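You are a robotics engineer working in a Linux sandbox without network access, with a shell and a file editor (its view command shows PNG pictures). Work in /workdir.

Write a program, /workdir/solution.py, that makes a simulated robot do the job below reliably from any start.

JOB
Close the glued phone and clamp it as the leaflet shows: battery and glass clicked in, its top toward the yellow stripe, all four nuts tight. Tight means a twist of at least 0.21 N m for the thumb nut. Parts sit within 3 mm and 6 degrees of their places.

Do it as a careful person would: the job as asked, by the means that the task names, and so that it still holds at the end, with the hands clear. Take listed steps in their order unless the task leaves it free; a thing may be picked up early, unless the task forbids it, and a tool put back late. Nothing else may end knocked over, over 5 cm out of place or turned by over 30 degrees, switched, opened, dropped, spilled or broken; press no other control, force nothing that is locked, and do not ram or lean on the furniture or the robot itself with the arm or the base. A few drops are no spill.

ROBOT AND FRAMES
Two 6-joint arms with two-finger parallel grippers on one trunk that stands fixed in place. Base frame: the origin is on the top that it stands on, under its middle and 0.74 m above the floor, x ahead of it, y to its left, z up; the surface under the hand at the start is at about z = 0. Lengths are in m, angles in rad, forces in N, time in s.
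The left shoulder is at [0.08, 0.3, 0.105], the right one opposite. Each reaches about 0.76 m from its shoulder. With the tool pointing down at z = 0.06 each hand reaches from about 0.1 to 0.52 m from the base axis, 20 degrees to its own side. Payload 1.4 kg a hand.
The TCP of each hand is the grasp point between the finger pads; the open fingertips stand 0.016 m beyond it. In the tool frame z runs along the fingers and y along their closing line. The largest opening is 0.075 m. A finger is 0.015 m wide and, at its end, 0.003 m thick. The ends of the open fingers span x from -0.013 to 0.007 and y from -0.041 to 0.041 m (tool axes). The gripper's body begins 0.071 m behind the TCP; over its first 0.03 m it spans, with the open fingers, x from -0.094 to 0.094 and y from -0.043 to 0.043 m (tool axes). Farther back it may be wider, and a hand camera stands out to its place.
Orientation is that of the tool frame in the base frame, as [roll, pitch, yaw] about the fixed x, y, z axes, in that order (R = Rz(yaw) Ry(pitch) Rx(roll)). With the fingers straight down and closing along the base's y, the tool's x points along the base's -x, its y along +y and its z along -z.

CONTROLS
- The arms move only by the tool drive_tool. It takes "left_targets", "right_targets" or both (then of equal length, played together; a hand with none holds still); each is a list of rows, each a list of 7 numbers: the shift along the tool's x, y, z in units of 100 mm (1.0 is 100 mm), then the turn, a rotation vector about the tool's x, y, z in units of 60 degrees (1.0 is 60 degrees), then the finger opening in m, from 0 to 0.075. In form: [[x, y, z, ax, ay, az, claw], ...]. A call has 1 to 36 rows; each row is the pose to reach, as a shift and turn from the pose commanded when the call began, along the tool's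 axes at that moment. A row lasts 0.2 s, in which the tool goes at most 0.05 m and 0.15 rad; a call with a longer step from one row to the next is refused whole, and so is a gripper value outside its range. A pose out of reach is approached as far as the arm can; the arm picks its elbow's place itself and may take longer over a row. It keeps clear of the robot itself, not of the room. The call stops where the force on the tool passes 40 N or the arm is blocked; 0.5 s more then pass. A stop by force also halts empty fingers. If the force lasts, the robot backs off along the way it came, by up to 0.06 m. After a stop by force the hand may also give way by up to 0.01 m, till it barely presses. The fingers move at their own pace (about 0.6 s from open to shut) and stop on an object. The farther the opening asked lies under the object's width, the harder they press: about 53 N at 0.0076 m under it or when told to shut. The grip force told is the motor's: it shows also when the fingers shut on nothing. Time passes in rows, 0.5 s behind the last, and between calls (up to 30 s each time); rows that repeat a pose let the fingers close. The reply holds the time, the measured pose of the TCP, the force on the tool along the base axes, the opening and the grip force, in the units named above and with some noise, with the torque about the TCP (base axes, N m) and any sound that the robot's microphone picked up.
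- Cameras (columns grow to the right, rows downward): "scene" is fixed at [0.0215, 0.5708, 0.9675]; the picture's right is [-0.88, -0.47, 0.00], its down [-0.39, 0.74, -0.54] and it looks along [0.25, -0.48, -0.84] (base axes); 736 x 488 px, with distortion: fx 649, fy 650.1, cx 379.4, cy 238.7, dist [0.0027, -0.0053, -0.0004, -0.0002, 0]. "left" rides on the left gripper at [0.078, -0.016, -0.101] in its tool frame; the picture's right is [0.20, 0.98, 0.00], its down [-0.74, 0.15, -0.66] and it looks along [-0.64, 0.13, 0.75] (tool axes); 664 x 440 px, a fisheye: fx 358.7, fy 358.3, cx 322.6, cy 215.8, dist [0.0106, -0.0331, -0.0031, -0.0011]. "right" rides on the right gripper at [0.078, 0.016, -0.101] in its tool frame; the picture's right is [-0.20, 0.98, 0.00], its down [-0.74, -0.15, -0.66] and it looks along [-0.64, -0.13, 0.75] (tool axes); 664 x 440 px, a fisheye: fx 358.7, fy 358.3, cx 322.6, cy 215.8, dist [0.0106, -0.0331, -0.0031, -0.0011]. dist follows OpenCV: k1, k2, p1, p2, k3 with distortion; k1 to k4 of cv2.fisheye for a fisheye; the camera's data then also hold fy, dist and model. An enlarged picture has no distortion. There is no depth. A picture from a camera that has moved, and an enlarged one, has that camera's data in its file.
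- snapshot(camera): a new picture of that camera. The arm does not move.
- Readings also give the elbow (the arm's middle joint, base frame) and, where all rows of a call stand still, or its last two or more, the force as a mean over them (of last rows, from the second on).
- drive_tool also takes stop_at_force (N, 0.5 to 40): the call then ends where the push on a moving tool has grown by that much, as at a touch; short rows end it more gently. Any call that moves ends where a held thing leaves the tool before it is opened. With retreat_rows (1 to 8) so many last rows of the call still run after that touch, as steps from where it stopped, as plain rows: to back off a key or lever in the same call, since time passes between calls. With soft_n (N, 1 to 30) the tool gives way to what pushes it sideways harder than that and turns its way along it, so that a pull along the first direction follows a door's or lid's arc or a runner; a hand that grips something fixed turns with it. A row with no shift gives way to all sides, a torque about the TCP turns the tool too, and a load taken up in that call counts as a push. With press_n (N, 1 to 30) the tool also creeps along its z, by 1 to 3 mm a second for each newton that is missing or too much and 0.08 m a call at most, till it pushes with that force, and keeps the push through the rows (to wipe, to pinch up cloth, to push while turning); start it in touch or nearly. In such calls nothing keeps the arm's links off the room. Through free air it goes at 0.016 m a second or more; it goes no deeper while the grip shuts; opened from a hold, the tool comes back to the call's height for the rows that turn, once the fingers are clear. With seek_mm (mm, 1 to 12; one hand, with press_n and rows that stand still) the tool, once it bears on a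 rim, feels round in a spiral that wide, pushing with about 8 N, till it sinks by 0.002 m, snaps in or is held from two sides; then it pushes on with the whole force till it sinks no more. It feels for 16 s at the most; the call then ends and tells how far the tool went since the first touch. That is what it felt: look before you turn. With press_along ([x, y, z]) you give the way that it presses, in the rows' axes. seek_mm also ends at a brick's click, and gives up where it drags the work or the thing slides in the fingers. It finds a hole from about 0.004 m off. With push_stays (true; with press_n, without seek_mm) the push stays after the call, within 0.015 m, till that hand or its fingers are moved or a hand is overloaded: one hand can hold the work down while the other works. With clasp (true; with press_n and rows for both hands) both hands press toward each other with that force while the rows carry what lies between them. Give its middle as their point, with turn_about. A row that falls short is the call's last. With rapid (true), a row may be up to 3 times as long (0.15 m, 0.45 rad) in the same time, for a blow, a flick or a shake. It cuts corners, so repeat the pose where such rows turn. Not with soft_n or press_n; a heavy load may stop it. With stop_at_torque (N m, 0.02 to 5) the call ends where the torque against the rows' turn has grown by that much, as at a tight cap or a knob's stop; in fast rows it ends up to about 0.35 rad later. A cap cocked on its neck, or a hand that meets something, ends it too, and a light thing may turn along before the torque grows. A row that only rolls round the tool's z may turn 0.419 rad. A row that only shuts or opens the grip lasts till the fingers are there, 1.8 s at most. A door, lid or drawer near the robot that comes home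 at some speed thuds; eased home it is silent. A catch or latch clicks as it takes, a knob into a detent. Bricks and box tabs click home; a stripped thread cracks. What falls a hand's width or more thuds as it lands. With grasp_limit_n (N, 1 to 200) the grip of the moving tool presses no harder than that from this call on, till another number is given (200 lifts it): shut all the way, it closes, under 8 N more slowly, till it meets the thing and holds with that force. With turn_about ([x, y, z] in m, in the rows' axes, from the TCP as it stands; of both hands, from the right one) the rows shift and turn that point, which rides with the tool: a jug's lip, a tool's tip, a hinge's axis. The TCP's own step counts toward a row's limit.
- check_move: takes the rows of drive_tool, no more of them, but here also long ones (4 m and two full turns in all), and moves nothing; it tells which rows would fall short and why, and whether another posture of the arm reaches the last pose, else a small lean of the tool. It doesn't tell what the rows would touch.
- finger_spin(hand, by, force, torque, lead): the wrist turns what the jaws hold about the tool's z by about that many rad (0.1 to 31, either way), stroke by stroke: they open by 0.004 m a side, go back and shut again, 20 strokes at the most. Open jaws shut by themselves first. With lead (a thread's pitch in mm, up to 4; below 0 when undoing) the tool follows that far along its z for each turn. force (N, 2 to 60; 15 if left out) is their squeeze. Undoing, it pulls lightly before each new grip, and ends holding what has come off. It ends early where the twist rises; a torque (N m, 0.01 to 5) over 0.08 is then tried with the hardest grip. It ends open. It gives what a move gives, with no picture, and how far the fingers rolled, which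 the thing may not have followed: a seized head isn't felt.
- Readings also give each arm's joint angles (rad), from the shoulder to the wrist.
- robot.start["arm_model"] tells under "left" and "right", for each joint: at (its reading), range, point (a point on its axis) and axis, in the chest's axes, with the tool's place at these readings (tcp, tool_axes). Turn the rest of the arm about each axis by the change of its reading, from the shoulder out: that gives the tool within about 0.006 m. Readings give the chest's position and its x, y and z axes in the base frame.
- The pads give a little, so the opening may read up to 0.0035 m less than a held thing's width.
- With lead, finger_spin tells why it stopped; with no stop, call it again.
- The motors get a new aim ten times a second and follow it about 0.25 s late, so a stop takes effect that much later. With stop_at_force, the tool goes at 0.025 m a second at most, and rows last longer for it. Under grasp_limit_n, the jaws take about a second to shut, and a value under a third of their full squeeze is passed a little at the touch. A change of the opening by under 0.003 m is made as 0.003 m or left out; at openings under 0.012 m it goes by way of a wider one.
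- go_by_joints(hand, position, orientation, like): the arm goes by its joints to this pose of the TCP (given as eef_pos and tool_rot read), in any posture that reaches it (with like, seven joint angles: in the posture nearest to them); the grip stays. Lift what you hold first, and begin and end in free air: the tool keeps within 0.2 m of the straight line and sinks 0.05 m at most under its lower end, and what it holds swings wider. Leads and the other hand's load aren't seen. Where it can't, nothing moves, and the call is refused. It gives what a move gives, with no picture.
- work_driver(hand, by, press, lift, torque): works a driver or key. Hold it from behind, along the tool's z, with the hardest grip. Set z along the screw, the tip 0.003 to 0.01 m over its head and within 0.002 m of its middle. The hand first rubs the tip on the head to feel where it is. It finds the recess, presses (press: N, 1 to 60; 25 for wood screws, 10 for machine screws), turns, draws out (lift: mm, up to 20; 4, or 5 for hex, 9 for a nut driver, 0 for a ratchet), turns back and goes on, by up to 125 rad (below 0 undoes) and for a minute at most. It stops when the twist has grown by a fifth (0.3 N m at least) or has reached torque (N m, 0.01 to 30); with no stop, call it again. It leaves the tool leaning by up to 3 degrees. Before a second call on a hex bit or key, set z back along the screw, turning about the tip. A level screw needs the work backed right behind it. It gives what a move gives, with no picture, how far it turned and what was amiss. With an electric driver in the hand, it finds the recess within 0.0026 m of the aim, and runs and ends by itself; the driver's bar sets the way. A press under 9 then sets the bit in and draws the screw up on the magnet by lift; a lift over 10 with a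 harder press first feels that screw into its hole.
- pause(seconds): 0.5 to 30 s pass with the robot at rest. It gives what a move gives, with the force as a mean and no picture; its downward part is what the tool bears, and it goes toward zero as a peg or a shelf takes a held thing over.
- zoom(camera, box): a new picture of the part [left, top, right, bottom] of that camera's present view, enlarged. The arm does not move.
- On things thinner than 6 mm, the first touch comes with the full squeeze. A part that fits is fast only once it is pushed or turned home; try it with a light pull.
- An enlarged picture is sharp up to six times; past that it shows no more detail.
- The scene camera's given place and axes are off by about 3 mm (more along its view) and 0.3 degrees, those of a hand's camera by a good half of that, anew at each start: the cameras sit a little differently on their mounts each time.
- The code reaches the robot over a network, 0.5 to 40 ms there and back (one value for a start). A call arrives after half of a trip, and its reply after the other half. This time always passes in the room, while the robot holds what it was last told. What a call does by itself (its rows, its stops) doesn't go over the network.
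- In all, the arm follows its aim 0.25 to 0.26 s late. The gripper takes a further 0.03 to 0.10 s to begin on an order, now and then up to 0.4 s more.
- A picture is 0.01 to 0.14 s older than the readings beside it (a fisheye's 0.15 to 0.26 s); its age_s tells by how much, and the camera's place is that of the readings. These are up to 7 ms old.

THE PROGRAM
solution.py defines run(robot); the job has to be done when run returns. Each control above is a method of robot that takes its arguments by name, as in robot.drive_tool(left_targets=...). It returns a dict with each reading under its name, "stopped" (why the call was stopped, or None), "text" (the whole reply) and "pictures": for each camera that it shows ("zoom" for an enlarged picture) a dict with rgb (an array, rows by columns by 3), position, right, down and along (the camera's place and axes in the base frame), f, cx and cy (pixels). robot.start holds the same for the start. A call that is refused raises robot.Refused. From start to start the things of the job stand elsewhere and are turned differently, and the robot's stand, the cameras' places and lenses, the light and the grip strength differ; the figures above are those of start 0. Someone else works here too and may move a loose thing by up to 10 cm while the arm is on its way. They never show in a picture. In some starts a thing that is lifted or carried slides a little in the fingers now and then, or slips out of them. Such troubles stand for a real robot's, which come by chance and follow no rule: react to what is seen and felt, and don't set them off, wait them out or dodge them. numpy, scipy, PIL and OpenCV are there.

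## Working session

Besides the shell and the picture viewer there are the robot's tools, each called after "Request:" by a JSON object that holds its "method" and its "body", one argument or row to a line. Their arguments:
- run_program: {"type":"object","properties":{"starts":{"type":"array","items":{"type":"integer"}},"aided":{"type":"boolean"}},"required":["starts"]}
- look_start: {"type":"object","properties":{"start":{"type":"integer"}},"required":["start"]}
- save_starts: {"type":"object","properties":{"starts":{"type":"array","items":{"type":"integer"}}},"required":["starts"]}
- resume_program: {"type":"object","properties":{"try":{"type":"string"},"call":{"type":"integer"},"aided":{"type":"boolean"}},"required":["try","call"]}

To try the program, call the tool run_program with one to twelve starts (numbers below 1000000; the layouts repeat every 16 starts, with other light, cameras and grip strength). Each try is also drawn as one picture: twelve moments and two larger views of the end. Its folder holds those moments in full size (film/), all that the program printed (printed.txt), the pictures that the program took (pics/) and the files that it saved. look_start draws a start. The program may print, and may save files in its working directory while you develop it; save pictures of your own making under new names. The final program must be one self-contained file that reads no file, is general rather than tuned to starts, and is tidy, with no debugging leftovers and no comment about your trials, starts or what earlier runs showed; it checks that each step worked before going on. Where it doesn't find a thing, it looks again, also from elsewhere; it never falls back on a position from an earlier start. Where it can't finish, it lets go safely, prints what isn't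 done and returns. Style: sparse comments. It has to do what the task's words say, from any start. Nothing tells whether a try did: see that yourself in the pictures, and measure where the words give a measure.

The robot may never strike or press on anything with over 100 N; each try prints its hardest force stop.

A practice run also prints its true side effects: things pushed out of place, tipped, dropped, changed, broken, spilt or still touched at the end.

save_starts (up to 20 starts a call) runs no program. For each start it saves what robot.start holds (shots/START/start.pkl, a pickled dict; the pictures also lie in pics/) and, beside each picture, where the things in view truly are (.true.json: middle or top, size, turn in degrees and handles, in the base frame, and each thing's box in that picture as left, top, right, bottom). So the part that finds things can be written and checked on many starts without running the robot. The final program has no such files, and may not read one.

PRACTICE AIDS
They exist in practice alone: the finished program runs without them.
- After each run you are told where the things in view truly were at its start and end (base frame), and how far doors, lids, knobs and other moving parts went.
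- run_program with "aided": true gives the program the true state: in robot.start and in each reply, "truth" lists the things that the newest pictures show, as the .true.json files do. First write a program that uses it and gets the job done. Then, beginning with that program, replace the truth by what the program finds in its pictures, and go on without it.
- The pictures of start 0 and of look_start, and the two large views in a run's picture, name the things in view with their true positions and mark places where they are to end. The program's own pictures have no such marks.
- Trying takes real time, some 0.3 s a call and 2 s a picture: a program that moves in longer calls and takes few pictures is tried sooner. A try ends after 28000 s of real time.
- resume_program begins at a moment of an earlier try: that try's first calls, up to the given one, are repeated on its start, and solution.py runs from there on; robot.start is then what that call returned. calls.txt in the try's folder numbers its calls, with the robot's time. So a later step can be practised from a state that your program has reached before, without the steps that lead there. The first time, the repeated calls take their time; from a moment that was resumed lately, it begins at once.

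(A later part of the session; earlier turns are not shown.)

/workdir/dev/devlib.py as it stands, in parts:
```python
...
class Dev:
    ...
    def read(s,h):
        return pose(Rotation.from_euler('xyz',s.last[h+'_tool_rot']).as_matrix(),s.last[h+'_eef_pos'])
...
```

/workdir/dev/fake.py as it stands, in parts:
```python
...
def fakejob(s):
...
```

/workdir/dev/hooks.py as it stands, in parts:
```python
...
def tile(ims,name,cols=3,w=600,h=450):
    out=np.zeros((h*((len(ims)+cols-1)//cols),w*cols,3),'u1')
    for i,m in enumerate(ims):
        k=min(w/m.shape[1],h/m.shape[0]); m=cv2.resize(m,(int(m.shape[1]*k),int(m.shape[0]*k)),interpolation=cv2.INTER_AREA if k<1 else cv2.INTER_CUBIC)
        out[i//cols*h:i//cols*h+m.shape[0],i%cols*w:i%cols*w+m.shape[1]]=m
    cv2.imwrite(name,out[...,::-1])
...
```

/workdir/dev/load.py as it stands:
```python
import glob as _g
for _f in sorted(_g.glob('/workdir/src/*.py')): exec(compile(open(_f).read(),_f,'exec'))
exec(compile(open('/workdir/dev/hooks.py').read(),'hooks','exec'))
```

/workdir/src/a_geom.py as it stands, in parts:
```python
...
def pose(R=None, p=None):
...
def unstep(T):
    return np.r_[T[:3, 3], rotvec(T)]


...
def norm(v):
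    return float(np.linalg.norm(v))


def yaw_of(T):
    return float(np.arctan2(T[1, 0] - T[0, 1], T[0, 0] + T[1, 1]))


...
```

```bash
cd /workdir; for s in 33:809 34:656 37:132 39:486 41:473 43:527 47:969; do d=runs/021_start${s%:*}; c=${s#*:}; echo "== $s"; grep -n "no clear way" $d/log.txt | head -1 | cut -d: -f1 | while read n; do sed -n "$((n-5)),$((n+4))p" $d/log.txt | cut -c1-150; done; ls $d | grep state | tr '\n' ' '; done
```

```text
== 33:809
[807] RECOVER
[809] STATE bar
[809] UNLOAD
[809] SET_DOWN left [ 200. -260.    0.]
[809] TRAVEL left [ 199. -231.   50.]
[809] TROUBLE Trouble no clear way in route carry
[809] RECOVER
[811] STATE bar
[811] UNLOAD
[811] SET_DOWN left [ 200. -260.    0.]
state_100.pkl state_122.pkl state_154.pkl state_156.pkl state_185.pkl state_215.pkl state_217.pkl state_257.pkl state_274.pkl state_303.pkl state_352.pkl state_371.pkl state_429.pkl state_431.pkl state_458.pkl state_460.pkl state_522.pkl state_524.pkl state_558.pkl state_560.pkl state_595.pkl state_597.pkl state_627.pkl state_629.pkl state_75.pkl state_809.pkl state_811.pkl state_813.pkl state_815.pkl state_817.pkl state_819.pkl state_821.pkl state_823.pkl state_825.pkl state_827.pkl state_829.pkl state_831.pkl state_833.pkl state_98.pkl == 34:656
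[653] TRAVEL right [ 258. -102.  170.] None
[654] TEXT right hand out of reach, approached as far as the arm can: row 1 (row 1: joint 4 at its end (1 is at the shoulder); short by 0.012 m and 0.
[656]  obs review right nut OK sup 1.00 sh 0.58 n 87 z 1.4 [ 1.4 -1.8  0.3 -0.1 -0.  -0.3] held 0.87 [ 0.1 -0.1  0.3 -0.   0.   0. ] fits 4 0.1s
[656]  obs review right nut OK sup 0.89 sh 1.00 n 117 z 2.0 [-2.   0.9 -1.8  0.2  0.2 -0. ] held 0.87 [ 0.1 -0.1  0.3 -0.   0.   0. ] fits 4 0.0s
[656] TRAVEL right [ 251. -190.  150.] None
[656] TROUBLE Trouble no clear way in route carry
[656] RECOVER
[658] TROUBLE Trouble drive_tool refused: row 6 steps farther than a row can; nothing moved in call call
[658] STATE bar
[658] TRAVEL right [ 258. -102.  170.] None
state_103.pkl state_105.pkl state_141.pkl state_143.pkl state_162.pkl state_212.pkl state_214.pkl state_248.pkl state_266.pkl state_290.pkl state_317.pkl state_342.pkl state_396.pkl state_398.pkl state_427.pkl state_429.pkl state_467.pkl state_469.pkl state_505.pkl state_507.pkl state_551.pkl state_553.pkl state_599.pkl state_601.pkl state_626.pkl state_653.pkl state_658.pkl state_660.pkl state_662.pkl state_664.pkl state_666.pkl state_668.pkl state_670.pkl state_672.pkl state_674.pkl state_676.pkl state_678.pkl state_680.pkl state_76.pkl == 37:132
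[127]  settle 1 [-2.  -1.7  1.1 -0.2  0.  -0.1] -> [-0.   0.1  0.5 -0.   0.3 -0.3]
[129]  obs look left cradle OK sup 0.97 sh 0.91 n 330 z 1.4 [-0.5 -0.8 -0.6 -0.1 -0.   0.2] fits 1 0.0s
[130]  settle 1 [ 0.6  0.3 -1.5  0.1  0.   0.2] -> [ 0.2 -0.7  0.7 -0.2 -0.3 -0. ]
[132] SET_DOWN left [160.  60.   0.]
[132] TRAVEL left [176.  31.  56.]
[132] TROUBLE Trouble no clear way in route carry
[132] RECOVER
[134] STATE cradle
[134] UNLOAD
[134] SET_DOWN left [140.  60.   0.]
state_117.pkl state_119.pkl state_134.pkl state_150.pkl state_154.pkl state_155.pkl state_156.pkl state_157.pkl state_158.pkl state_159.pkl state_160.pkl state_161.pkl state_162.pkl state_163.pkl state_164.pkl state_84.pkl == 39:486
[485]  obs look left base OK sup 0.91 sh 0.40 n 192 z 1.4 [-0.3 -0.2 -0.6 -0.   0.2  0.1] x 0.97 fits 1 0.1s
[485]  = see_seat [-0.25  1.09  0.04  0.03 -0.02 -0.  ] | left slot7:sleeve [1.  1.  0.3 0.2 0.2 1. ]
[485] STATE sleeve
[485] TAKE <sleeve right tilt 35 w 20 cost 4.3 at [146. 233.  -0.] -> slot 8>
[485] TRAVEL right [153. 227.  63.] 0.075
[486] TROUBLE Trouble no clear way in route carry
[486] RECOVER
[487] STATE sleeve
[487] TAKE <sleeve right tilt 35 w 20 cost 4.3 at [146. 233.  -0.] -> slot 8>
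[487] TRAVEL right [153. 227.  63.] 0.075
state_106.pkl state_108.pkl state_130.pkl state_164.pkl state_166.pkl state_200.pkl state_202.pkl state_248.pkl state_265.pkl state_316.pkl state_336.pkl state_347.pkl state_392.pkl state_394.pkl state_422.pkl state_424.pkl state_448.pkl state_450.pkl state_483.pkl state_485.pkl state_487.pkl state_488.pkl state_489.pkl state_490.pkl state_491.pkl state_492.pkl state_493.pkl state_494.pkl state_495.pkl state_496.pkl state_497.pkl state_498.pkl state_499.pkl state_71.pkl == 41:473
[473]  obs look right base OK sup 0.72 sh 0.36 n 152 z 1.5 [ 0.4 -0.8 -0.1 -0.1 -0.1 -0.1] x 0.93 fits 8 0.8s
[473]  = see_seat [-0.04  0.53  0.01  0.02 -0.02  0.  ] | right slot8:sleeve [1.  1.  0.3 0.2 0.2 1. ]
[473] STATE sleeve
[473] TAKE <sleeve right tilt 30 w 20 cost 2.8 at [231. 242.  -0.] -> slot 7>
[473] TRAVEL right [227. 235.  64.] 0.075
[473] TROUBLE Trouble no clear way in route carry
[473] RECOVER
[477] STATE sleeve
[477] TAKE <sleeve right tilt 30 w 20 cost 2.8 at [231. 242.  -0.] -> slot 7>
[477] TRAVEL right [227. 235.  64.] 0.075
state_112.pkl state_114.pkl state_141.pkl state_165.pkl state_167.pkl state_211.pkl state_213.pkl state_243.pkl state_259.pkl state_285.pkl state_309.pkl state_327.pkl state_383.pkl state_385.pkl state_413.pkl state_415.pkl state_442.pkl state_444.pkl state_471.pkl state_473.pkl state_477.pkl state_478.pkl state_479.pkl state_480.pkl state_481.pkl state_482.pkl state_483.pkl state_484.pkl state_485.pkl state_486.pkl state_487.pkl state_488.pkl state_489.pkl state_74.pkl state_84.pkl == 43:527
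[527]  obs look right base OK sup 0.96 sh 0.28 n 169 z 2.6 [ 1.9  0.9  1.2  0.3 -0.3  0. ] x 0.96 fits 1 0.1s
[527]  = see_seat [ 0.27 -0.32  0.02 -0.01 -0.02  0.  ] | right slot7:sleeve [1.  1.  0.3 0.2 0.2 1. ]
[527] STATE bar
[527] TAKE <bar right tilt 30 w 20 cost 3.8 at [276. 250.   0.] -> slot 10>
[527] TRAVEL right [277. 222.  46.] 0.075
[527] TROUBLE Trouble no clear way in route carry
[527] RECOVER
[531] STATE bar
[531] TAKE <bar right tilt 30 w 20 cost 3.8 at [276. 250.   0.] -> slot 10>
[531] TRAVEL right [277. 222.  46.] 0.075
state_110.pkl state_112.pkl state_148.pkl state_150.pkl state_178.pkl state_180.pkl state_219.pkl state_236.pkl state_283.pkl state_302.pkl state_345.pkl state_347.pkl state_388.pkl state_390.pkl state_429.pkl state_431.pkl state_459.pkl state_461.pkl state_485.pkl state_525.pkl state_527.pkl state_531.pkl state_532.pkl state_533.pkl state_534.pkl state_535.pkl state_536.pkl state_537.pkl state_538.pkl state_539.pkl state_540.pkl state_541.pkl state_542.pkl state_543.pkl state_79.pkl == 47:969
[968]  obs look left base OK sup 0.62 sh 0.11 n 38 z 1.2 [-1.4 -0.9 -0.5 -0.4  0.4  0.2] x 0.81 fits 12 3.0s
[968]  = see_seat [ 0.84  0.18 -0.32 -0.02  0.04 -8.91] | left slot14:nut [1.  1.  0.3 0.2 0.2 1. ]
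[968] STATE nut
[968] TAKE <nut right tilt 35 w 27 cost 5.9 at [155. 274.   0.] -> slot 12>
[968] TRAVEL right [160. 266.  50.] 0.075
[969] TROUBLE Trouble no clear way in route carry
[969] RECOVER
[970] STATE nut
[970] TAKE <nut right tilt 35 w 27 cost 5.9 at [155. 274.   0.] -> slot 12>
[970] TRAVEL right [160. 266.  50.] 0.075
state_106.pkl state_108.pkl state_131.pkl state_164.pkl state_166.pkl state_209.pkl state_211.pkl state_249.pkl state_266.pkl state_296.pkl state_324.pkl state_342.pkl state_392.pkl state_394.pkl state_425.pkl state_427.pkl state_465.pkl state_467.pkl state_503.pkl state_505.pkl state_537.pkl state_539.pkl state_572.pkl state_574.pkl state_614.pkl state_616.pkl state_642.pkl state_714.pkl state_72.pkl state_746.pkl state_822.pkl state_860.pkl state_968.pkl state_970.pkl state_971.pkl state_972.pkl state_973.pkl state_974.pkl state_975.pkl state_976.pkl state_977.pkl state_978.pkl state_979.pkl state_980.pkl state_981.pkl state_982.pkl 
```

```bash
cd /workdir; sed -n '/^\[626\] STATE/,/^\[660\]/p' runs/021_start34/log.txt | cut -c1-260 | head -60
```

```text
[626] STATE bar
[626] TAKE <bar right tilt 15 w 20 cost 1.5 at [241. 142.  -0.] -> slot 10>
[626] TRAVEL right [237. 142.  47.] 0.075
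[630]  obs review right bar OK sup 1.00 sh 0.80 n 106 z 0.8 [ 0.5  0.3 -1.1 -0.1 -0.1 -0. ] fits 1 0.0s
[630]  obs review right nut OK sup 0.94 sh 0.87 n 108 z 0.5 [-0.1 -0.2 -0.3 -0.   0.   0. ] fits 1 0.0s
[631]  obs look right bar OK sup 0.96 sh 0.92 n 119 z 1.5 [-0.2  0.5  0.   0.1  0.   0. ] fits 1 0.0s
[633]  obs look right bar OK sup 0.96 sh 0.99 n 124 z 3.6 [-1.3 -1.3  1.7  0.   0.2  0.1] fits 1 0.0s
[634]  settle 1 [-1.9  1.   1.5  0.1  0.1  0.2] -> [-0.9  1.2  1.6 -0.1 -0.6  0.1]
[636]  obs look right bar OK sup 0.97 sh 1.00 n 122 z 1.1 [ 0.1 -0.6 -0.7 -0.1 -0.1 -0. ] fits 1 0.0s
[638]  settle 2 [-0.5 -0.1 -2.2 -0.1  0.1 -0. ] -> [-0.3  0.1  0.4  0.1 -0.1  0.2]
[640] INSERT right slot10:bar [0. 0. 0.]
[640] TRAVEL right [ 482. -112.   93.]
[641] NEWKEYS {'right hand out of reach, approached as far as the arm can': 'row 1 (row 1: the arm would meet the other arm; short by 0.003 m and 0.017 rad)'}
[641] TEXT right hand out of reach, approached as far as the arm can: row 1 (row 1: the arm would meet the other arm; short by 0.003 m and 0.017 rad)
[644]  obs look right base OK sup 0.97 sh 0.25 n 50 z 1.9 [-1.7  1.   0.6 -0.2  0.  -0.3] held 0.91 [-0.9  0.1 -0.  -0.9 -0.3  0.1] fits 1 0.2s
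[645] TEXT right hand out of reach, approached as far as the arm can: row 1 (row 1: the arm would meet the other arm; short by 0.038 m and 0.157 rad)
[648]  obs look right base FAIL sup 0.57 sh 0.33 n 69 z 1.8 [-1.1  0.7 -0.5 -0.1 -0.1 -0.4] held 0.78 [-0.   0.   0.1 -0.1 -0.   0. ] fits 3 0.5s
[651]  obs look right base FAIL sup 0.55 sh 0.33 n 66 z 0.8 [-1.2  0.6 -0.8 -0.  -0.3 -0.5] held 0.79 [-0.   0.   0.1 -0.1 -0.1  0. ] fits 12 2.6s
[651] FORGET base@[443. -97.   0.]/164/0
[651] TROUBLE Trouble the base isn't where it was in see_base sight_load
[651] RECOVER
[653] STATE bar
[653] TRAVEL right [ 258. -102.  170.] None
[654] TEXT right hand out of reach, approached as far as the arm can: row 1 (row 1: joint 4 at its end (1 is at the shoulder); short by 0.012 m and 0.035 rad)
[656]  obs review right nut OK sup 1.00 sh 0.58 n 87 z 1.4 [ 1.4 -1.8  0.3 -0.1 -0.  -0.3] held 0.87 [ 0.1 -0.1  0.3 -0.   0.   0. ] fits 4 0.1s
[656]  obs review right nut OK sup 0.89 sh 1.00 n 117 z 2.0 [-2.   0.9 -1.8  0.2  0.2 -0. ] held 0.87 [ 0.1 -0.1  0.3 -0.   0.   0. ] fits 4 0.0s
[656] TRAVEL right [ 251. -190.  150.] None
[656] TROUBLE Trouble no clear way in route carry
[656] RECOVER
[658] TROUBLE Trouble drive_tool refused: row 6 steps farther than a row can; nothing moved in call call
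[658] STATE bar
[658] TRAVEL right [ 258. -102.  170.] None
[658] TROUBLE Trouble no clear way in route carry
[658] RECOVER
[660] TROUBLE Trouble drive_tool refused: row 6 steps farther than a row can; nothing moved in call call
```

```bash
cd /workdir; sed -n '/^\[12[0-9]\] STATE/,/^\[158\]/p' runs/021_start45/log.txt | cut -c1-260 | tail -42; grep -h "TEXT" runs/021_*/log.txt | sed 's/^\[[0-9]*\] //; s/[0-9.]\+/N/g' | cut -c1-200 | sort | uniq -c | sort -rn | head -20
```

```text
[129]  obs review right nut OK sup 0.94 sh 0.58 n 73 z 2.0 [ 0.1 -1.1 -1.3 -0.1  0.2 -0.2] fits 1 0.0s
[129]  obs review right sleeve OK sup 0.78 sh 0.17 n 13 z 0.2 [-0.  -0.1 -0.1 -0.  -0.   0. ] fits 4 0.0s
[129]  obs attempt right pad FAIL sup 0.04 sh 0.43 n 6 z 0.2 [ 0.  -0.3  0.1 -0.  -0.3 -0.8] fits 3 0.0s
[129]  obs attempt right battery FAIL sup 0.36 sh 1.00 n 75 z 4.6 [ -1.4   1.    0.1 -13.6   0.9  23.8] fits 3 0.1s
[129]  obs attempt right battery FAIL sup 0.27 sh 0.75 n 33 z 2.3 [  0.8   0.2   0.3 -11.3   2.5  -7.8] fits 3 0.0s
[129]  obs attempt right sleeve FAIL sup 0.42 sh 1.00 n 36 z 1.1 [ 1.7  1.8  0.9  3.7 -0.2 -0. ] fits 3 0.0s
[129]  obs attempt right sleeve FAIL sup 0.33 sh 1.00 n 28 z 0.8 [ 0.5 -1.3 -0.4 -3.4 -0.5 -0.1] fits 3 0.0s
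[129]  obs attempt right sleeve FAIL sup 0.37 sh 0.80 n 26 z 1.2 [-0.5  2.2  0.2  1.  -6.2 -0. ] fits 3 0.0s
[130]  obs look right cradle OK sup 0.93 sh 0.89 n 265 z 2.1 [-0.3 -0.2  0.5 -0.  -0.4  0. ] fits 1 0.0s
[132]  obs look right cradle OK sup 0.91 sh 0.91 n 266 z 1.7 [ 0.2  0.3 -0.   0.1 -0.4  0.3] fits 1 0.0s
[132]  settle 0 [ 0.5 -0.5 -0.1 -0.2  0.3  0.2] -> [ 0.5 -0.5 -0.1 -0.2  0.3  0.2]
[134]  obs look right cradle OK sup 0.98 sh 0.91 n 286 z 1.7 [ 0.7  0.5  0.3  0.  -0.4  0.1] fits 1 0.0s
[135]  settle 1 [ 0.6 -1.2 -1.4 -0.   0.1 -0.1] -> [ 0.2 -0.1 -0.2 -0.1  0.4  0.1]
[137] SET_DOWN right [ 200. -380.    0.]
[137] TRAVEL right [ 224. -356.   57.]
[140]  obs review right pad OK sup 0.87 sh 0.94 n 152 z 1.2 [-2.  -1.1  3.1 -0.3  0.5 -0. ] held 0.99 [ 0.2 -0.1  0.1 -0.2  0.1 -0. ] fits 4 0.1s
[140]  obs review right battery OK sup 0.61 sh 1.00 n 102 z 2.5 [-2.5 -0.  -0.9 -0.1 -0.  -0.2] held 0.99 [-0.  -0.   0.1 -0.1  0.  -0. ] fits 4 0.1s
[141]  obs look right battery OK sup 0.79 sh 1.00 n 112 z 2.3 [-2.3  0.6 -0.9 -0.1  0.1 -0.1] held 0.00 [0. 0. 0. 0. 0. 0.] fits 4 0.1s
[141]  obs review right nut OK sup 0.96 sh 0.88 n 129 z 1.4 [ 0.7  0.3  0.1  0.   0.1 -0.3] held 0.99 [-0.  -0.   0.1 -0.1  0.  -0. ] fits 1 0.0s
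[149]  obs look right cradle OK sup 1.00 sh 0.88 n 270 z 0.5 [-0.2 -1.5  0.2 -0.1 -0.1  0. ] fits 1 0.0s
[149] STATE cradle
[149] TAKE <cradle right tilt 0 w 8 cost 0.0 at [ 201. -382.    0.] -> slot 0>
[149] TRAVEL right [ 210. -397.   61.] 0.075
[150] NEWKEYS {'right hand out of reach, approached as far as the arm can': "row 2 (row 2: the arm would meet the robot's body; short by 0.015 m and 0.0 rad)"}
[150] TEXT right hand out of reach, approached as far as the arm can: row 2 (row 2: the arm would meet the robot's body; short by 0.015 m and 0.0 rad)
[151] TEXT right hand out of reach, approached as far as the arm can: row 4 (row 4: the arm would meet the robot's body; short by 0.006 m and 0.105 rad)
[153]  obs review right bar OK sup 0.99 sh 1.00 n 247 z 2.0 [-0.3  1.1 -2.1  0.3 -0.2 -0.4] fits 1 0.0s
[153]  obs review right pad OK sup 0.72 sh 1.00 n 190 z 0.7 [-0.2  0.1 -0.2 -0.1  0.1  0. ] fits 4 0.0s
[153]  obs review right cradle OK sup 0.99 sh 0.95 n 342 z 3.2 [ 1.2 -0.5  1.5 -0.2 -0.1  0. ] fits 1 0.0s
[153]  obs attempt right glass FAIL sup 0.01 sh 0.61 n 2 z 0.6 [ 0.6  1.5  0.4 -0.8  1.4  2.7] fits 3 0.1s
[153]  obs attempt right glass FAIL sup 0.10 sh 0.73 n 21 z 1.5 [-2.7 -2.5  0.6 -7.   0.9  3.8] fits 3 0.1s
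[153]  obs attempt right glass FAIL sup 0.10 sh 0.73 n 21 z 1.5 [-2.7 -2.5  0.6 -7.   0.9  3.8] fits 3 0.1s
[153]  obs attempt right pad FAIL sup 0.09 sh 0.44 n 12 z 1.1 [ 0.6  4.  -0.8 -2.3  2.1  0.1] fits 3 0.0s
[153]  obs attempt right battery FAIL sup 0.04 sh 0.43 n 3 z 0.8 [ 1.5  1.3 -0.6 -0.8 -2.1 -1.5] fits 3 0.0s
[153]  obs attempt right sleeve FAIL sup 0.31 sh 0.56 n 14 z 0.5 [ 0.   1.2 -1.  -0.8  1.7  0. ] fits 3 0.0s
[153]  obs attempt right sleeve FAIL sup 0.30 sh 1.00 n 25 z 0.8 [ 1.5 -1.6  2.   0.9 -3.  -0. ] fits 3 0.0s
[153]  obs attempt right sleeve FAIL sup 0.30 sh 1.00 n 26 z 1.8 [-1.4  5.3 -1.  -3.5 -0.1 -0. ] fits 3 0.0s
[153]  obs attempt right sleeve FAIL sup 0.42 sh 1.00 n 42 z 1.1 [-2.4 -2.  -0.3  0.1  3.  -0. ] fits 3 0.0s
[154]  obs look right cradle OK sup 1.00 sh 0.95 n 344 z 1.3 [-0.4 -0.2  0.2 -0.  -0.   0. ] fits 1 0.0s
[155] TROUBLE Trouble drive_tool refused: row 1 steps farther than a row can; nothing moved in call call
[155] RECOVER
[158] TROUBLE Trouble drive_tool refused: row 1 steps farther than a row can; nothing moved in call call
     20 TEXT heard: snap
     13 TEXT right hand out of reach, approached as far as the arm can: row N (row N: the arm would meet the robot's body; short by N m and N rad)
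     12 TEXT right hand out of reach, approached as far as the arm can: row N (row N: joint N at its end (N is at the shoulder); short by N m and N rad)
      2 TEXT right hand out of reach, approached as far as the arm can: row N (row N: the arm would meet the other arm; short by N m and N rad)
```

```bash
cd /workdir; grep -E "^ *(63[7-9]|64[0-9]|65[0-8])\b" runs/021_start34/calls.txt | cut -c1-330; grep -h "out of reach, appr" runs/021_*/log.txt | grep TEXT | cut -c1-6,60-200 | head -30; grep -c "out of reach, appr" runs/021_*/log.txt
```

```text
637 711.6 s drive_tool
638 712.8 s drive_tool
639 714.3 s drive_tool
640 716.0 s drive_tool
641 716.8 s drive_tool
642 717.8 s pause
643 717.8 s snapshot
644 717.9 s zoom
645 718.8 s drive_tool
646 726.2 s drive_tool
647 726.2 s snapshot
648 726.2 s zoom
649 727.8 s pause
650 727.9 s snapshot
651 727.9 s zoom
652 731.6 s pause
653 734.3 s drive_tool
654 735.1 s drive_tool
655 736.1 s pause
656 736.1 s snapshot
657 737.3 s pause
658 738.4 s pause
[641] e arm can: row 1 (row 1: the arm would meet the other arm; short by 0.003 m and 0.017 rad)
[645] e arm can: row 1 (row 1: the arm would meet the other arm; short by 0.038 m and 0.157 rad)
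[654] e arm can: row 1 (row 1: joint 4 at its end (1 is at the shoulder); short by 0.012 m and 0.035 rad)
[150] e arm can: row 2 (row 2: the arm would meet the robot's body; short by 0.015 m and 0.0 rad)
[151] e arm can: row 4 (row 4: the arm would meet the robot's body; short by 0.006 m and 0.105 rad)
[538] e arm can: row 1 (row 1: the arm would meet the robot's body; short by 0.009 m and 0.017 rad)
[548] e arm can: row 3 (row 3: the arm would meet the robot's body; short by 0.008 m and 0.0 rad)
[589] e arm can: row 1 (row 1: joint 4 at its end (1 is at the shoulder); short by 0.006 m and 0.0 rad)
[622] e arm can: row 3 (row 3: the arm would meet the robot's body; short by 0.004 m and 0.0 rad)
[632] e arm can: row 5 (row 5: the arm would meet the robot's body; short by 0.006 m and 0.0 rad)
[674] e arm can: row 1 (row 1: joint 4 at its end (1 is at the shoulder); short by 0.016 m and 0.017 rad)
[675] e arm can: row 10 (row 10: the arm would meet the robot's body; short by 0.005 m and 0.0 rad)
[679] e arm can: row 3 (row 3: the arm would meet the robot's body; short by 0.011 m and 0.017 rad)
[689] e arm can: row 5 (row 5: the arm would meet the robot's body; short by 0.005 m and 0.0 rad)
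[691] e arm can: row 1 (row 1: the arm would meet the robot's body; short by 0.003 m and 0.017 rad)
[730] e arm can: row 1 (row 1: joint 4 at its end (1 is at the shoulder); short by 0.023 m and 0.035 rad)
[731] e arm can: row 11 (row 11: the arm would meet the robot's body; short by 0.013 m and 0.0 rad)
[736] e arm can: row 3 (row 3: the arm would meet the robot's body; short by 0.008 m and 0.017 rad)
[746] e arm can: row 7 (row 7: the arm would meet the robot's body; short by 0.006 m and 0.017 rad)
[760] e arm can: row 1 (row 1: joint 4 at its end (1 is at the shoulder); short by 0.007 m and 0.035 rad)
[766] e arm can: row 1 (row 1: joint 4 at its end (1 is at the shoulder); short by 0.015 m and 0.122 rad)
[772] e arm can: row 1 (row 1: joint 4 at its end (1 is at the shoulder); short by 0.015 m and 0.122 rad)
[778] e arm can: row 1 (row 1: joint 4 at its end (1 is at the shoulder); short by 0.016 m and 0.122 rad)
[784] e arm can: row 1 (row 1: joint 4 at its end (1 is at the shoulder); short by 0.016 m and 0.122 rad)
[789] e arm can: row 1 (row 1: joint 4 at its end (1 is at the shoulder); short by 0.014 m and 0.122 rad)
[792] e arm can: row 5 (row 5: joint 4 at its end (1 is at the shoulder); short by 0.023 m and 0.122 rad)
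[793] e arm can: row 5 (row 5: joint 5 at its end (1 is at the shoulder); short by 0.022 m and 0.14 rad)
runs/021_start33/log.txt:0
runs/021_start34/log.txt:4
runs/021_start36/log.txt:0
runs/021_start37/log.txt:0
runs/021_start39/log.txt:0
runs/021_start41/log.txt:0
runs/021_start42/log.txt:0
runs/021_start43/log.txt:0
runs/021_start45/log.txt:3
runs/021_start46/log.txt:0
runs/021_start47/log.txt:0
runs/021_start51/log.txt:23
```

View /workdir/runs/021_start34/film.png

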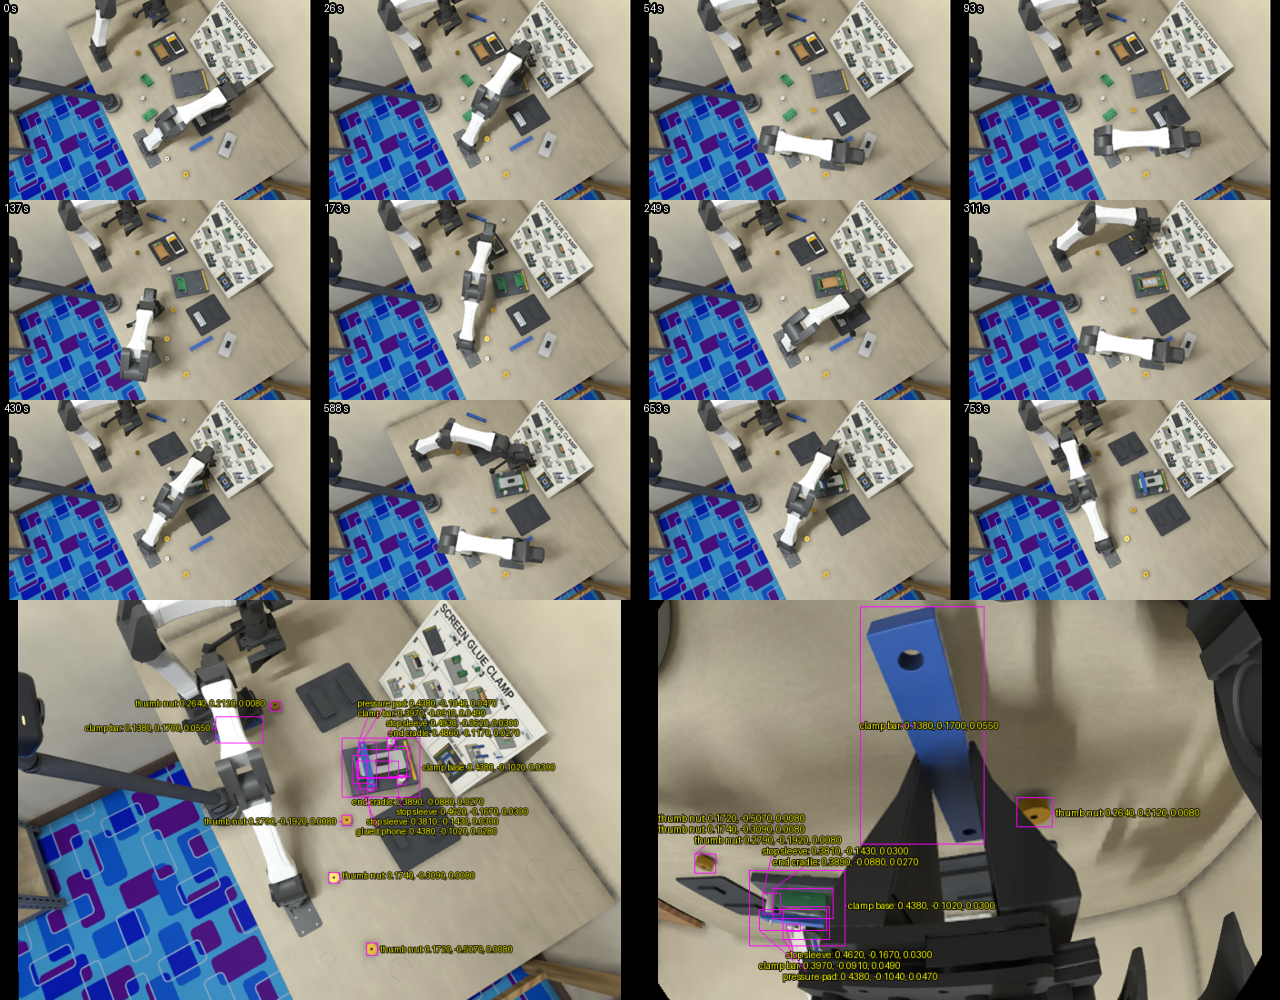

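```bash
cd /workdir; cat > dev/t27.py <<'E'
exec(open('/workdir/dev/fake.py').read())
for s in range(16):
    job=fakejob(s)
    print(s,'leaflet',(job.leaflet[:2,3]*1000).round(),'base',(job.base.pose[:2,3]*1000).round(),round(yaw_of(job.base.pose)/DEG),'near roots:',[(p.kind.name,*(p.pose[:2,3]*1000).round().astype(int).tolist()) for p in job.parts if min(norm((p.pose[:3,3]-ROOT[a])[:2]) for a in ROOT)<0.19 or norm(p.pose[:2,3])<0.17],flush=True)
E
python3 dev/t27.py
```

```text
0 leaflet [578.  29.] base [376.  30.] -90 near roots: [('sleeve', 178, -176), ('nut', 201, 297), ('nut', 152, -8)]
1 leaflet [ 586. -101.] base [ 390. -139.] 9 near roots: [('cradle', 183, 253), ('cradle', 175, -378), ('sleeve', 126, -134), ('sleeve', 210, -219), ('nut', 146, -208)]
2 leaflet [586. -71.] base [ 438. -102.] 163 near roots: [('cradle', 154, -151), ('sleeve', 127, -396), ('nut', 174, -309)]
3 leaflet [585.  36.] base [409.  11.] 7 near roots: [('sleeve', 226, -308), ('bar', 167, -179)]
4 leaflet [ 583. -171.] base [ 406. -150.] -94 near roots: [('sleeve', 219, -227), ('sleeve', 227, -352)]
5 leaflet [ 522. -222.] base [ 326. -245.] -94 near roots: [('cradle', 123, 56), ('bar', 104, -128), ('nut', 200, -324)]
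6 leaflet [582.  38.] base [376.  52.] -166 near roots: [('cradle', 140, -18), ('sleeve', 159, 56), ('sleeve', 181, -192), ('nut', 196, 226)]
7 leaflet [603. -44.] base [429. -43.] 19 near roots: [('sleeve', 149, 233), ('sleeve', 178, -426), ('nut', 162, -289)]
8 leaflet [590. -57.] base [205. -69.] -159 near roots: [('cradle', 198, -332), ('sleeve', 205, -202)]
9 leaflet [ 587. -179.] base [ 418. -183.] 5 near roots: [('cradle', 151, 64), ('cradle', 228, -306), ('sleeve', 224, 241), ('nut', 100, 130), ('nut', 96, -453)]
10 leaflet [565.  43.] base [358.  23.] -86 near roots: [('sleeve', 130, 240), ('sleeve', 221, -236), ('nut', 196, 317), ('nut', 167, -30)]
11 leaflet [ 571. -157.] base [ 388. -176.] -56 near roots: [('bar', 132, -413), ('nut', 203, -360)]
12 leaflet [ 529. -177.] base [ 317. -124.] 0 near roots: [('sleeve', 177, -233), ('nut', 81, -137), ('nut', 179, 218)]
13 leaflet [586.  29.] base [328.  17.] 19 near roots: [('cradle', 165, 409), ('cradle', 149, -315), ('sleeve', 116, -113), ('nut', 223, 276)]
14 leaflet [582. 133.] base [372. 115.] 85 near roots: [('bar', 239, 299), ('nut', 122, -26), ('nut', 220, -318)]
15 leaflet [576. -63.] base [403. -57.] 126 near roots: [('cradle', 236, -338), ('nut', 151, 272), ('nut', 220, 305)]
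```

```bash
cd /workdir; sed -n '/^\[5[23][0-9]\] STATE/,/^\[600\]/p' runs/021_start51/log.txt | grep -v "obs attempt\|obs review" | cut -c1-200 | head -50;  sed -n '/^\[629\] STATE/,/^\[809\]/p' runs/021_start33/log.txt | grep -v "obs attempt\|obs review" | cut -c1-200 | sed -n '1,45p'
```

```text
[529] STATE sleeve
[531]  obs look left base OK sup 0.95 sh 0.33 n 189 z 1.6 [-0.1  1.   0.5  0.1 -0.   0.1] x 0.91 fits 1 0.1s
[531]  = see_seat [ 0.63 -0.56  0.02 -0.01 -0.02  0.  ] | left slot7:sleeve [1.  1.  0.3 0.2 0.2 1. ]
[531] STATE sleeve
[531] TAKE <sleeve right tilt 15 w 20 cost 0.7 at [ 221. -307.   -0.] -> slot 8>
[531] TRAVEL right [ 218. -309.   65.] 0.075
[537]  obs look right sleeve OK sup 0.97 sh 1.00 n 94 z 1.6 [0.3 0.4 0.2 0.  0.  0.1] fits 1 0.0s
[538] NEWKEYS {'right hand out of reach, approached as far as the arm can': "row 1 (row 1: the arm would meet the robot's body; short by 0.009 m and 0.017 rad)"}
[538] TEXT right hand out of reach, approached as far as the arm can: row 1 (row 1: the arm would meet the robot's body; short by 0.009 m and 0.017 rad)
[539]  obs look right sleeve OK sup 0.98 sh 1.00 n 95 z 1.8 [ 0.2 -0.7 -0.2  0.  -0.  -0. ] fits 1 0.0s
[547]  settle 8 [ 2.7 -2.9 -9.8 -0.6 -0.5 -0.3] -> [ 2.4  0.1 -6.6 -0.1 -0.9 -0.3]
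[548] TEXT right hand out of reach, approached as far as the arm can: row 3 (row 3: the arm would meet the robot's body; short by 0.008 m and 0.0 rad)
[549]  obs look right sleeve OK sup 0.94 sh 1.00 n 92 z 1.1 [ 0.1  0.7 -0.1  0.1 -0.   0. ] fits 1 0.0s
[557]  settle 8 [  4.8  -1.  -26.7  -0.3  -1.2  -0.1] -> [  5.   -1.  -26.9  -0.3  -1.1  -0.1]
[557] TROUBLE Trouble missed the grip in take g
[557] RECOVER
[561] STATE sleeve
[561] TAKE <sleeve right tilt -10 w 20 cost 1.1 at [ 222. -307.   -0.] -> slot 8>
[561] TRAVEL right [ 224. -305.   66.] 0.075
[565]  obs look right sleeve OK sup 0.99 sh 1.00 n 79 z 1.5 [ 0.2  0.5  0.1 -0.   0.   0. ] fits 1 0.0s
[567]  obs look right sleeve OK sup 1.00 sh 1.00 n 81 z 1.6 [-1.6 -0.9 -0.2 -0.1  0.3 -0. ] fits 1 0.0s
[575]  settle 8 [  1.1  -4.  -32.   -1.   -0.1  -1. ] -> [  4.6  -0.4 -28.7  -0.7  -0.6  -0.3]
[577]  obs look right sleeve OK sup 1.00 sh 1.00 n 82 z 1.2 [-1.5 -0.4 -0.2 -0.1  0.3  0. ] fits 1 0.0s
[585]  settle 8 [  1.   -2.6 -34.4  -0.8  -0.2  -1. ] -> [  5.2  -0.7 -28.5  -0.5  -0.7  -0.2]
[585] TROUBLE Trouble missed the grip in take g
[585] RECOVER
[589] TEXT right hand out of reach, approached as far as the arm can: row 1 (row 1: joint 4 at its end (1 is at the shoulder); short by 0.006 m and 0.0 rad)
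[589] STATE sleeve
[589] TAKE <sleeve right tilt -5 w 20 cost 1.2 at [ 222. -307.   -0.] -> slot 8>
[589] TRAVEL right [ 223. -306.   66.] 0.075
[593]  obs look right sleeve OK sup 0.95 sh 1.00 n 81 z 1.3 [ 0.2  0.4  0.   0.  -0.  -0. ] fits 1 0.0s
[595]  obs look right sleeve OK sup 0.97 sh 1.00 n 84 z 1.3 [-0.3 -0.9 -0.1 -0.1  0.1 -0.1] fits 1 0.0s
[603]  settle 8 [ -0.2  -3.8 -14.   -1.3  -0.2  -1. ] -> [ 2.8 -1.4 -8.4 -0.6 -0.8 -0.2]
[605]  obs look right sleeve OK sup 0.96 sh 1.00 n 85 z 0.4 [-0.4 -0.2 -0.2 -0.   0.1 -0. ] fits 1 0.0s
[613]  settle 8 [ -0.2  -2.4 -14.3  -0.8  -0.2  -0.2] -> [ 2.9 -1.6 -8.7 -0.5 -0.7  0.1]
[613] TROUBLE Trouble missed the grip in take g
[613] RECOVER
[617] STATE sleeve
[617] TAKE <sleeve right tilt 20 w 20 cost 1.2 at [ 223. -306.   -0.] -> slot 8>
[617] TRAVEL right [ 218. -309.   65.] 0.075
[621]  obs look right sleeve OK sup 0.98 sh 1.00 n 97 z 1.2 [ 0.2  0.4  0.1 -0.  -0.  -0. ] fits 1 0.0s
[622] TEXT right hand out of reach, approached as far as the arm can: row 3 (row 3: the arm would meet the robot's body; short by 0.004 m and 0.0 rad)
[623]  obs look right sleeve OK sup 0.95 sh 1.00 n 94 z 0.8 [ 0.4 -0.4 -0.1 -0.  -0.1  0. ] fits 1 0.0s
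[631]  settle 8 [ -0.4  -4.  -17.2  -1.1  -0.1  -0.8] -> [ -0.6  -2.8 -14.6  -0.9   0.1  -0.7]
[632] TEXT right hand out of reach, approached as far as the arm can: row 5 (row 5: the arm would meet the robot's body; short by 0.006 m and 0.0 rad)
[633]  obs look right sleeve OK sup 0.98 sh 1.00 n 98 z 1.3 [ 0.8  0.8  0.5  0.1 -0.1  0. ] fits 1 0.0s
[641]  settle 8 [ -0.2  -4.7 -30.3  -1.6  -0.5  -1.6] -> [  0.3  -3.7 -28.6  -1.3  -0.6  -1.5]
[641] TROUBLE Trouble missed the grip in take g
[641] RECOVER
[645] STATE sleeve
[629] STATE bar
[629] TAKE <bar left tilt 30 w 20 cost 3.8 at [423. 275.  -1.] -> slot 11>
[629] TRAVEL left [399. 289.  45.] 0.075
[634]  obs look left bar OK sup 1.00 sh 1.00 n 115 z 2.0 [ 0.5 -0.6 -0.1 -0.2  0.   0.1] fits 1 0.0s
[636]  obs look left bar OK sup 1.00 sh 1.00 n 110 z 1.1 [-0.3 -0.1 -0.6 -0.   0.  -0.2] fits 1 0.0s
[636]  settle 0 [-0.4 -0.2 -0.8 -0.   0.1 -0.2] -> [-0.4 -0.2 -0.8 -0.   0.1 -0.2]
[638]  obs look left bar OK sup 1.00 sh 1.00 n 105 z 0.9 [ 0.3 -0.2 -0.1 -0.1 -0.   0.1] fits 1 0.0s
[639]  settle 1 [ 0.1  1.  -1.4  0.2 -0.1  0.3] -> [ 0.5 -0.   0.3 -0.1 -0.4  0.2]
[641] INSERT left slot11:bar [0. 0. 0.]
[641] TRAVEL left [ 419. -105.   93.]
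[645]  obs look left base OK sup 0.95 sh 0.28 n 153 z 1.8 [ 0.8 -1.6 -0.4 -0.1 -0.1  0. ] held 0.97 [-0.5  0.5  0.9  0.2 -0.2  0.4] fits 1 0.2s
[648]  obs look left base OK sup 0.93 sh 0.21 n 106 z 2.4 [-0.6 -1.1  1.4 -0.2 -0.1 -0.1] held 0.95 [-0.2  0.1  0.2  0.  -0.6 -0.1] fits 1 0.1s
[653]  settle 5 [-1.5  0.2  3.8  0.3 -0.1 -0.1] -> [ 0.8 -1.   3.4 -0.3 -1.   0.2]
[655]  obs look left base OK sup 0.88 sh 0.22 n 106 z 2.6 [ 1.3  0.2 -0.1  0.  -0.2  0.2] held 0.98 [-0.1  0.   0.1  0.  -0.2 -0. ] fits 3 0.4s
[660]  settle 5 [ 1.8 -0.3  3.4  0.  -1.1  0.4] -> [ 2.2 -2.2 -2.  -0.5 -1.2 -0.1]
[662]  obs look left base OK sup 0.90 sh 0.24 n 119 z 1.2 [ 0.2 -0.8  0.3 -0.2  0.  -0. ] held 0.95 [-0.   0.   0.  -0.  -0.9 -0. ] fits 3 0.5s
[667]  settle 5 [ 2.4 -2.7 -2.   0.2 -1.1 -0.1] -> [ 0.6 -1.3  1.7  0.5 -0.6 -0. ]
[669]  obs look left base OK sup 0.90 sh 0.22 n 107 z 1.2 [-0.1  0.1  1.  -0.1 -0.   0. ] held 0.98 [-0.1  0.   0.1  0.  -0.6 -0. ] fits 3 0.4s
[672]  settle 3 [ 0.3 -0.9  2.5  1.  -0.5 -0. ] -> [ 0.  -0.   1.1  1.1 -0.6 -0.1]
[674]  obs look left base OK sup 0.90 sh 0.22 n 110 z 3.5 [ 1.6 -0.6 -1.  -0.  -0.2 -0. ] held 0.99 [-0.  -0.   0.1 -0.1 -0.   0. ] fits 3 0.4s
[679]  settle 5 [ 1.4 -0.4  0.4  1.1 -0.7 -0.1] -> [ 0.  -0.2  3.1  0.7 -0.6  0.1]
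[683]  obs look left base OK sup 0.91 sh 0.22 n 113 z 2.1 [-0.8 -1.7  0.1 -0.2  0.  -0.2] held 0.99 [-0.1  0.   0.1  0.1 -0.1 -0.1] fits 1 0.2s
[688]  settle 5 [-0.2 -2.  -0.5 -0.1 -0.1 -0.3] -> [ 0.5 -0.6  3.9 -0.4 -0.8  0.1]
[690]  obs look left base OK sup 0.93 sh 0.22 n 112 z 2.9 [ 1.2  0.4  0.3  0.  -0.   0.3] held 0.97 [-0.   0.   0.  -0.  -0.7  0. ] fits 1 0.2s
[695]  settle 5 [ 1.5  0.2  4.1  0.3 -0.8  0.4] -> [ 1.4 -1.3  4.8 -0.2 -0.8  0. ]
[697]  obs look left base OK sup 0.88 sh 0.23 n 113 z 2.1 [ 1.3 -0.7  0.2 -0.1 -0.1  0.1] held 0.97 [ 0.  -0.  -0.  -0.  -1.3 -0. ] fits 3 0.4s
[702]  settle 5 [ 2.5 -1.6  4.5  1.  -0.8  0. ] -> [ 2.6 -2.9  5.8  0.7 -0.7 -0. ]
[704]  obs look left base OK sup 0.89 sh 0.24 n 115 z 2.5 [-1.   0.7 -1.   0.2  0.3  0. ] held 0.96 [-0.  0.  0.  0. -0.  0.] fits 3 0.4s
[709]  settle 5 [ 1.8 -2.5  4.6  0.8 -0.5 -0. ] -> [ 1.5 -1.4  3.4  1.1 -0.4  0. ]
[711]  obs look left base OK sup 0.88 sh 0.24 n 114 z 4.2 [ 1.8 -1.   1.  -0.2 -0.3  0.1] held 0.98 [-0. -0.  0.  0.  0. -0.] fits 3 0.3s
[716]  settle 5 [ 3.  -1.8  4.6  0.9 -0.7  0.1] -> [ 2.7 -2.6  5.5  0.6 -0.6  0.1]
[720]  obs look left base OK sup 0.91 sh 0.23 n 117 z 1.9 [-1.3 -0.6  0.3 -0.1  0.  -0.2] held 0.97 [ 0.   0.  -0.   0.1  0.   0. ] fits 1 0.1s
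[725]  settle 5 [-0.6 -1.7  4.5  0.7  0.7 -0.2] -> [ 1.9 -1.6  3.4  0.7  0.1  0. ]
[727]  obs look left base OK sup 0.90 sh 0.24 n 117 z 3.1 [ 1.4  0.   1.1 -0.1 -0.2  0.2] held 0.99 [ 0.  -0.  -0.  -0.1 -0.1 -0. ] fits 1 0.1s
[731]  settle 4 [ 2.9 -1.3  4.6  0.8 -0.1  0.1] -> [ 0.1 -0.1  1.   1.   0.5 -0.1]
[733]  obs look left base OK sup 0.94 sh 0.27 n 135 z 1.5 [ 0.7 -0.5 -0.1 -0.1 -0.   0. ] held 0.98 [-0.  0. -0.  0.  0.  0.] fits 1 0.1s
[733]  settle 0 [ 0.7 -0.4  0.9  0.9  0.4 -0.1] -> [ 0.7 -0.4  0.9  0.9  0.4 -0.1]
[737]  obs look left base OK sup 0.91 sh 0.28 n 132 z 1.4 [-0.2 -0.9  0.7 -0.2  0.   0. ] held 0.95 [-0.   0.  -0.   0.   0.3  0. ] fits 1 0.1s
[742]  settle 5 [ 0.8 -1.7  1.6  0.4  0.8  0.2] -> [ 1.8 -1.8  3.8  0.2  0.3  0.1]
[744]  obs look left base OK sup 0.90 sh 0.24 n 117 z 1.3 [ 0.2  0.1  0.8 -0.  -0.   0.1] held 0.98 [ 0.  -0.  -0.  -0.  -0.4 -0. ] fits 3 0.4s
[749]  settle 5 [ 2.  -1.6  4.5  0.5  0.3  0.2] -> [ 2.1 -1.7  4.   0.6  0.3  0.2]
[751]  obs look left base OK sup 0.89 sh 0.24 n 116 z 1.1 [ 0.2 -0.   0.4 -0.  -0.   0. ] held 0.97 [-0. -0. -0. -0.  0.  0.] fits 3 0.3s
[756]  settle 5 [ 2.2 -1.7  4.4  0.5  0.3  0.2] -> [-0.4 -0.9 -2.7  1.   1.3  0.1]
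[758]  obs look left base OK sup 0.94 sh 0.27 n 138 z 1.5 [-0.2 -0.8 -0.1 -0.1  0.1 -0.1] held 0.98 [-0.   0.   0.   0.   0.2 -0. ] fits 1 0.2s
[763]  settle 5 [-0.4 -1.7 -2.8  0.7  1.3  0.1] -> [ 2.2 -2.   3.8  0.4  0.3  0. ]
```

```bash
cd /workdir; cat > dev/t28.py <<'E'
exec(open('/workdir/dev/load.py').read())
def obs(run):
    out=[]
    with open(f'/workdir/runs/{run}/obs.pkl','rb') as f:
        while True:
            try: out.append(pickle.load(f))
            except EOFError: return out
for o in obs('021_start33'):
    if 640<o['call']<810 and o['kind']=='base':
        B={b[0]:b[1] for b in o['bodies']}
        bars=[b for b in o['bodies'] if b[0]=='bar']
        rel=inv(B['base'])@bars[-1][1]
        print(o['call'],(o['q']/DEG).round(1),(unstep(rel)/UNITS).round(1))
E
python3 dev/t28.py; python3 - <<'E'
exec(open('/workdir/dev/load.py').read())
d='/workdir/runs/021_start33/dbg/'
tile([cv2.imread(d+f)[...,::-1] for f in ('0648_base.jpg','0704_base.jpg')],'/workdir/pics/a.png',1,1200,480)
E
```

```text
645 [-44.7  51.2  38.8  63.8  19.1  27.4] [ 40.7   1.5  73.3   0.5  -0.3 179.5]
648 [-44.7  50.8  42.6  60.3  18.4  26.7] [  43.5   -0.4   59.2   -0.3   -0.5 -179.9]
655 [-44.9  52.   40.   62.8  19.   27.2] [ 40.2   0.5  59.6   1.7  -0.3 179.6]
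662 [-44.9  52.7  37.3  65.3  18.3  26.8] [  40.     3.1   65.    -1.7   -0.1 -179.9]
669 [-44.9  52.2  39.4  63.2  18.   26.9] [  41.8    0.9   60.5   -1.    -1.4 -180. ]
674 [-44.9  52.8  37.8  64.3  18.5  26.7] [  40.6    0.5   62.7   -1.4   -1.5 -179.9]
683 [-45.2  54.4  34.3  66.8  16.9  26.8] [  42.5    2.1   63.5   -0.2    0.2 -179.7]
690 [-45.3  56.   32.1  68.1  17.4  27.3] [ 40.4   0.   58.9   1.2   0.3 179.6]
697 [-45.4  56.6  30.9  69.3  17.1  27. ] [ 39.7   2.   58.5   1.4   1.4 179.9]
704 [-45.4  56.   32.1  68.6  16.6  27.1] [  40.6    2.7   58.4   -0.9   -1.2 -180. ]
711 [-45.4  56.4  31.3  69.   17.   27.1] [ 39.2   2.3  58.4   1.3   1.2 179.9]
720 [-45.6  55.3  33.4  67.2  15.5  26.9] [  42.9    1.6   58.5    0.9   -1.2 -179.8]
727 [-45.7  55.7  32.7  68.1  16.4  27.2] [ 39.2   1.7  58.4   0.3   1.2 179.8]
733 [-45.7  56.5  30.3  69.2  16.   27. ] [  41.3    0.5   62.1    0.5   -1.5 -179.9]
737 [-45.7  55.5  32.2  68.3  15.6  27.4] [ 41.4   1.8  61.4  -1.1   0.8 179.8]
744 [-45.8  56.2  31.6  68.7  15.8  27.3] [ 40.3   1.9  58.5  -0.4   0.9 179.8]
751 [-45.8  56.   31.9  68.6  15.8  27.3] [ 40.1   2.   58.6  -0.4   0.9 179.7]
758 [-45.7  55.7  30.9  69.   15.3  27.4] [ 42.6   1.6  65.8  -1.9   1.4 179.9]
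765 [-45.7  56.1  31.7  68.7  16.1  26.9] [  39.5    1.7   58.4    0.1   -1.  -180. ]
774 [-45.6  55.1  33.7  67.1  15.8  27. ] [  40.9    0.6   59.     0.9   -1.6 -179.9]
780 [-45.5  54.3  34.2  66.4  15.9  27.5] [ 42.5  -1.2  65.1  -2.    2.9 179.8]
787 [-45.4  54.   34.6  66.2  15.9  26.9] [  42.3   -0.5   65.8    1.8   -2.6 -179.8]
793 [-45.5  54.1  35.6  65.4  15.9  27.5] [ 43.   -0.7  60.2  -1.8   1.9 179.7]
800 [-45.5  53.3  35.2  65.8  15.9  27.3] [ 42.8  -0.7  69.6  -2.3   3.  179.9]
807 [-45.4  54.8  34.9  66.2  16.1  26.9] [  41.1    0.5   58.4    0.5   -1.4 -179.9]
```

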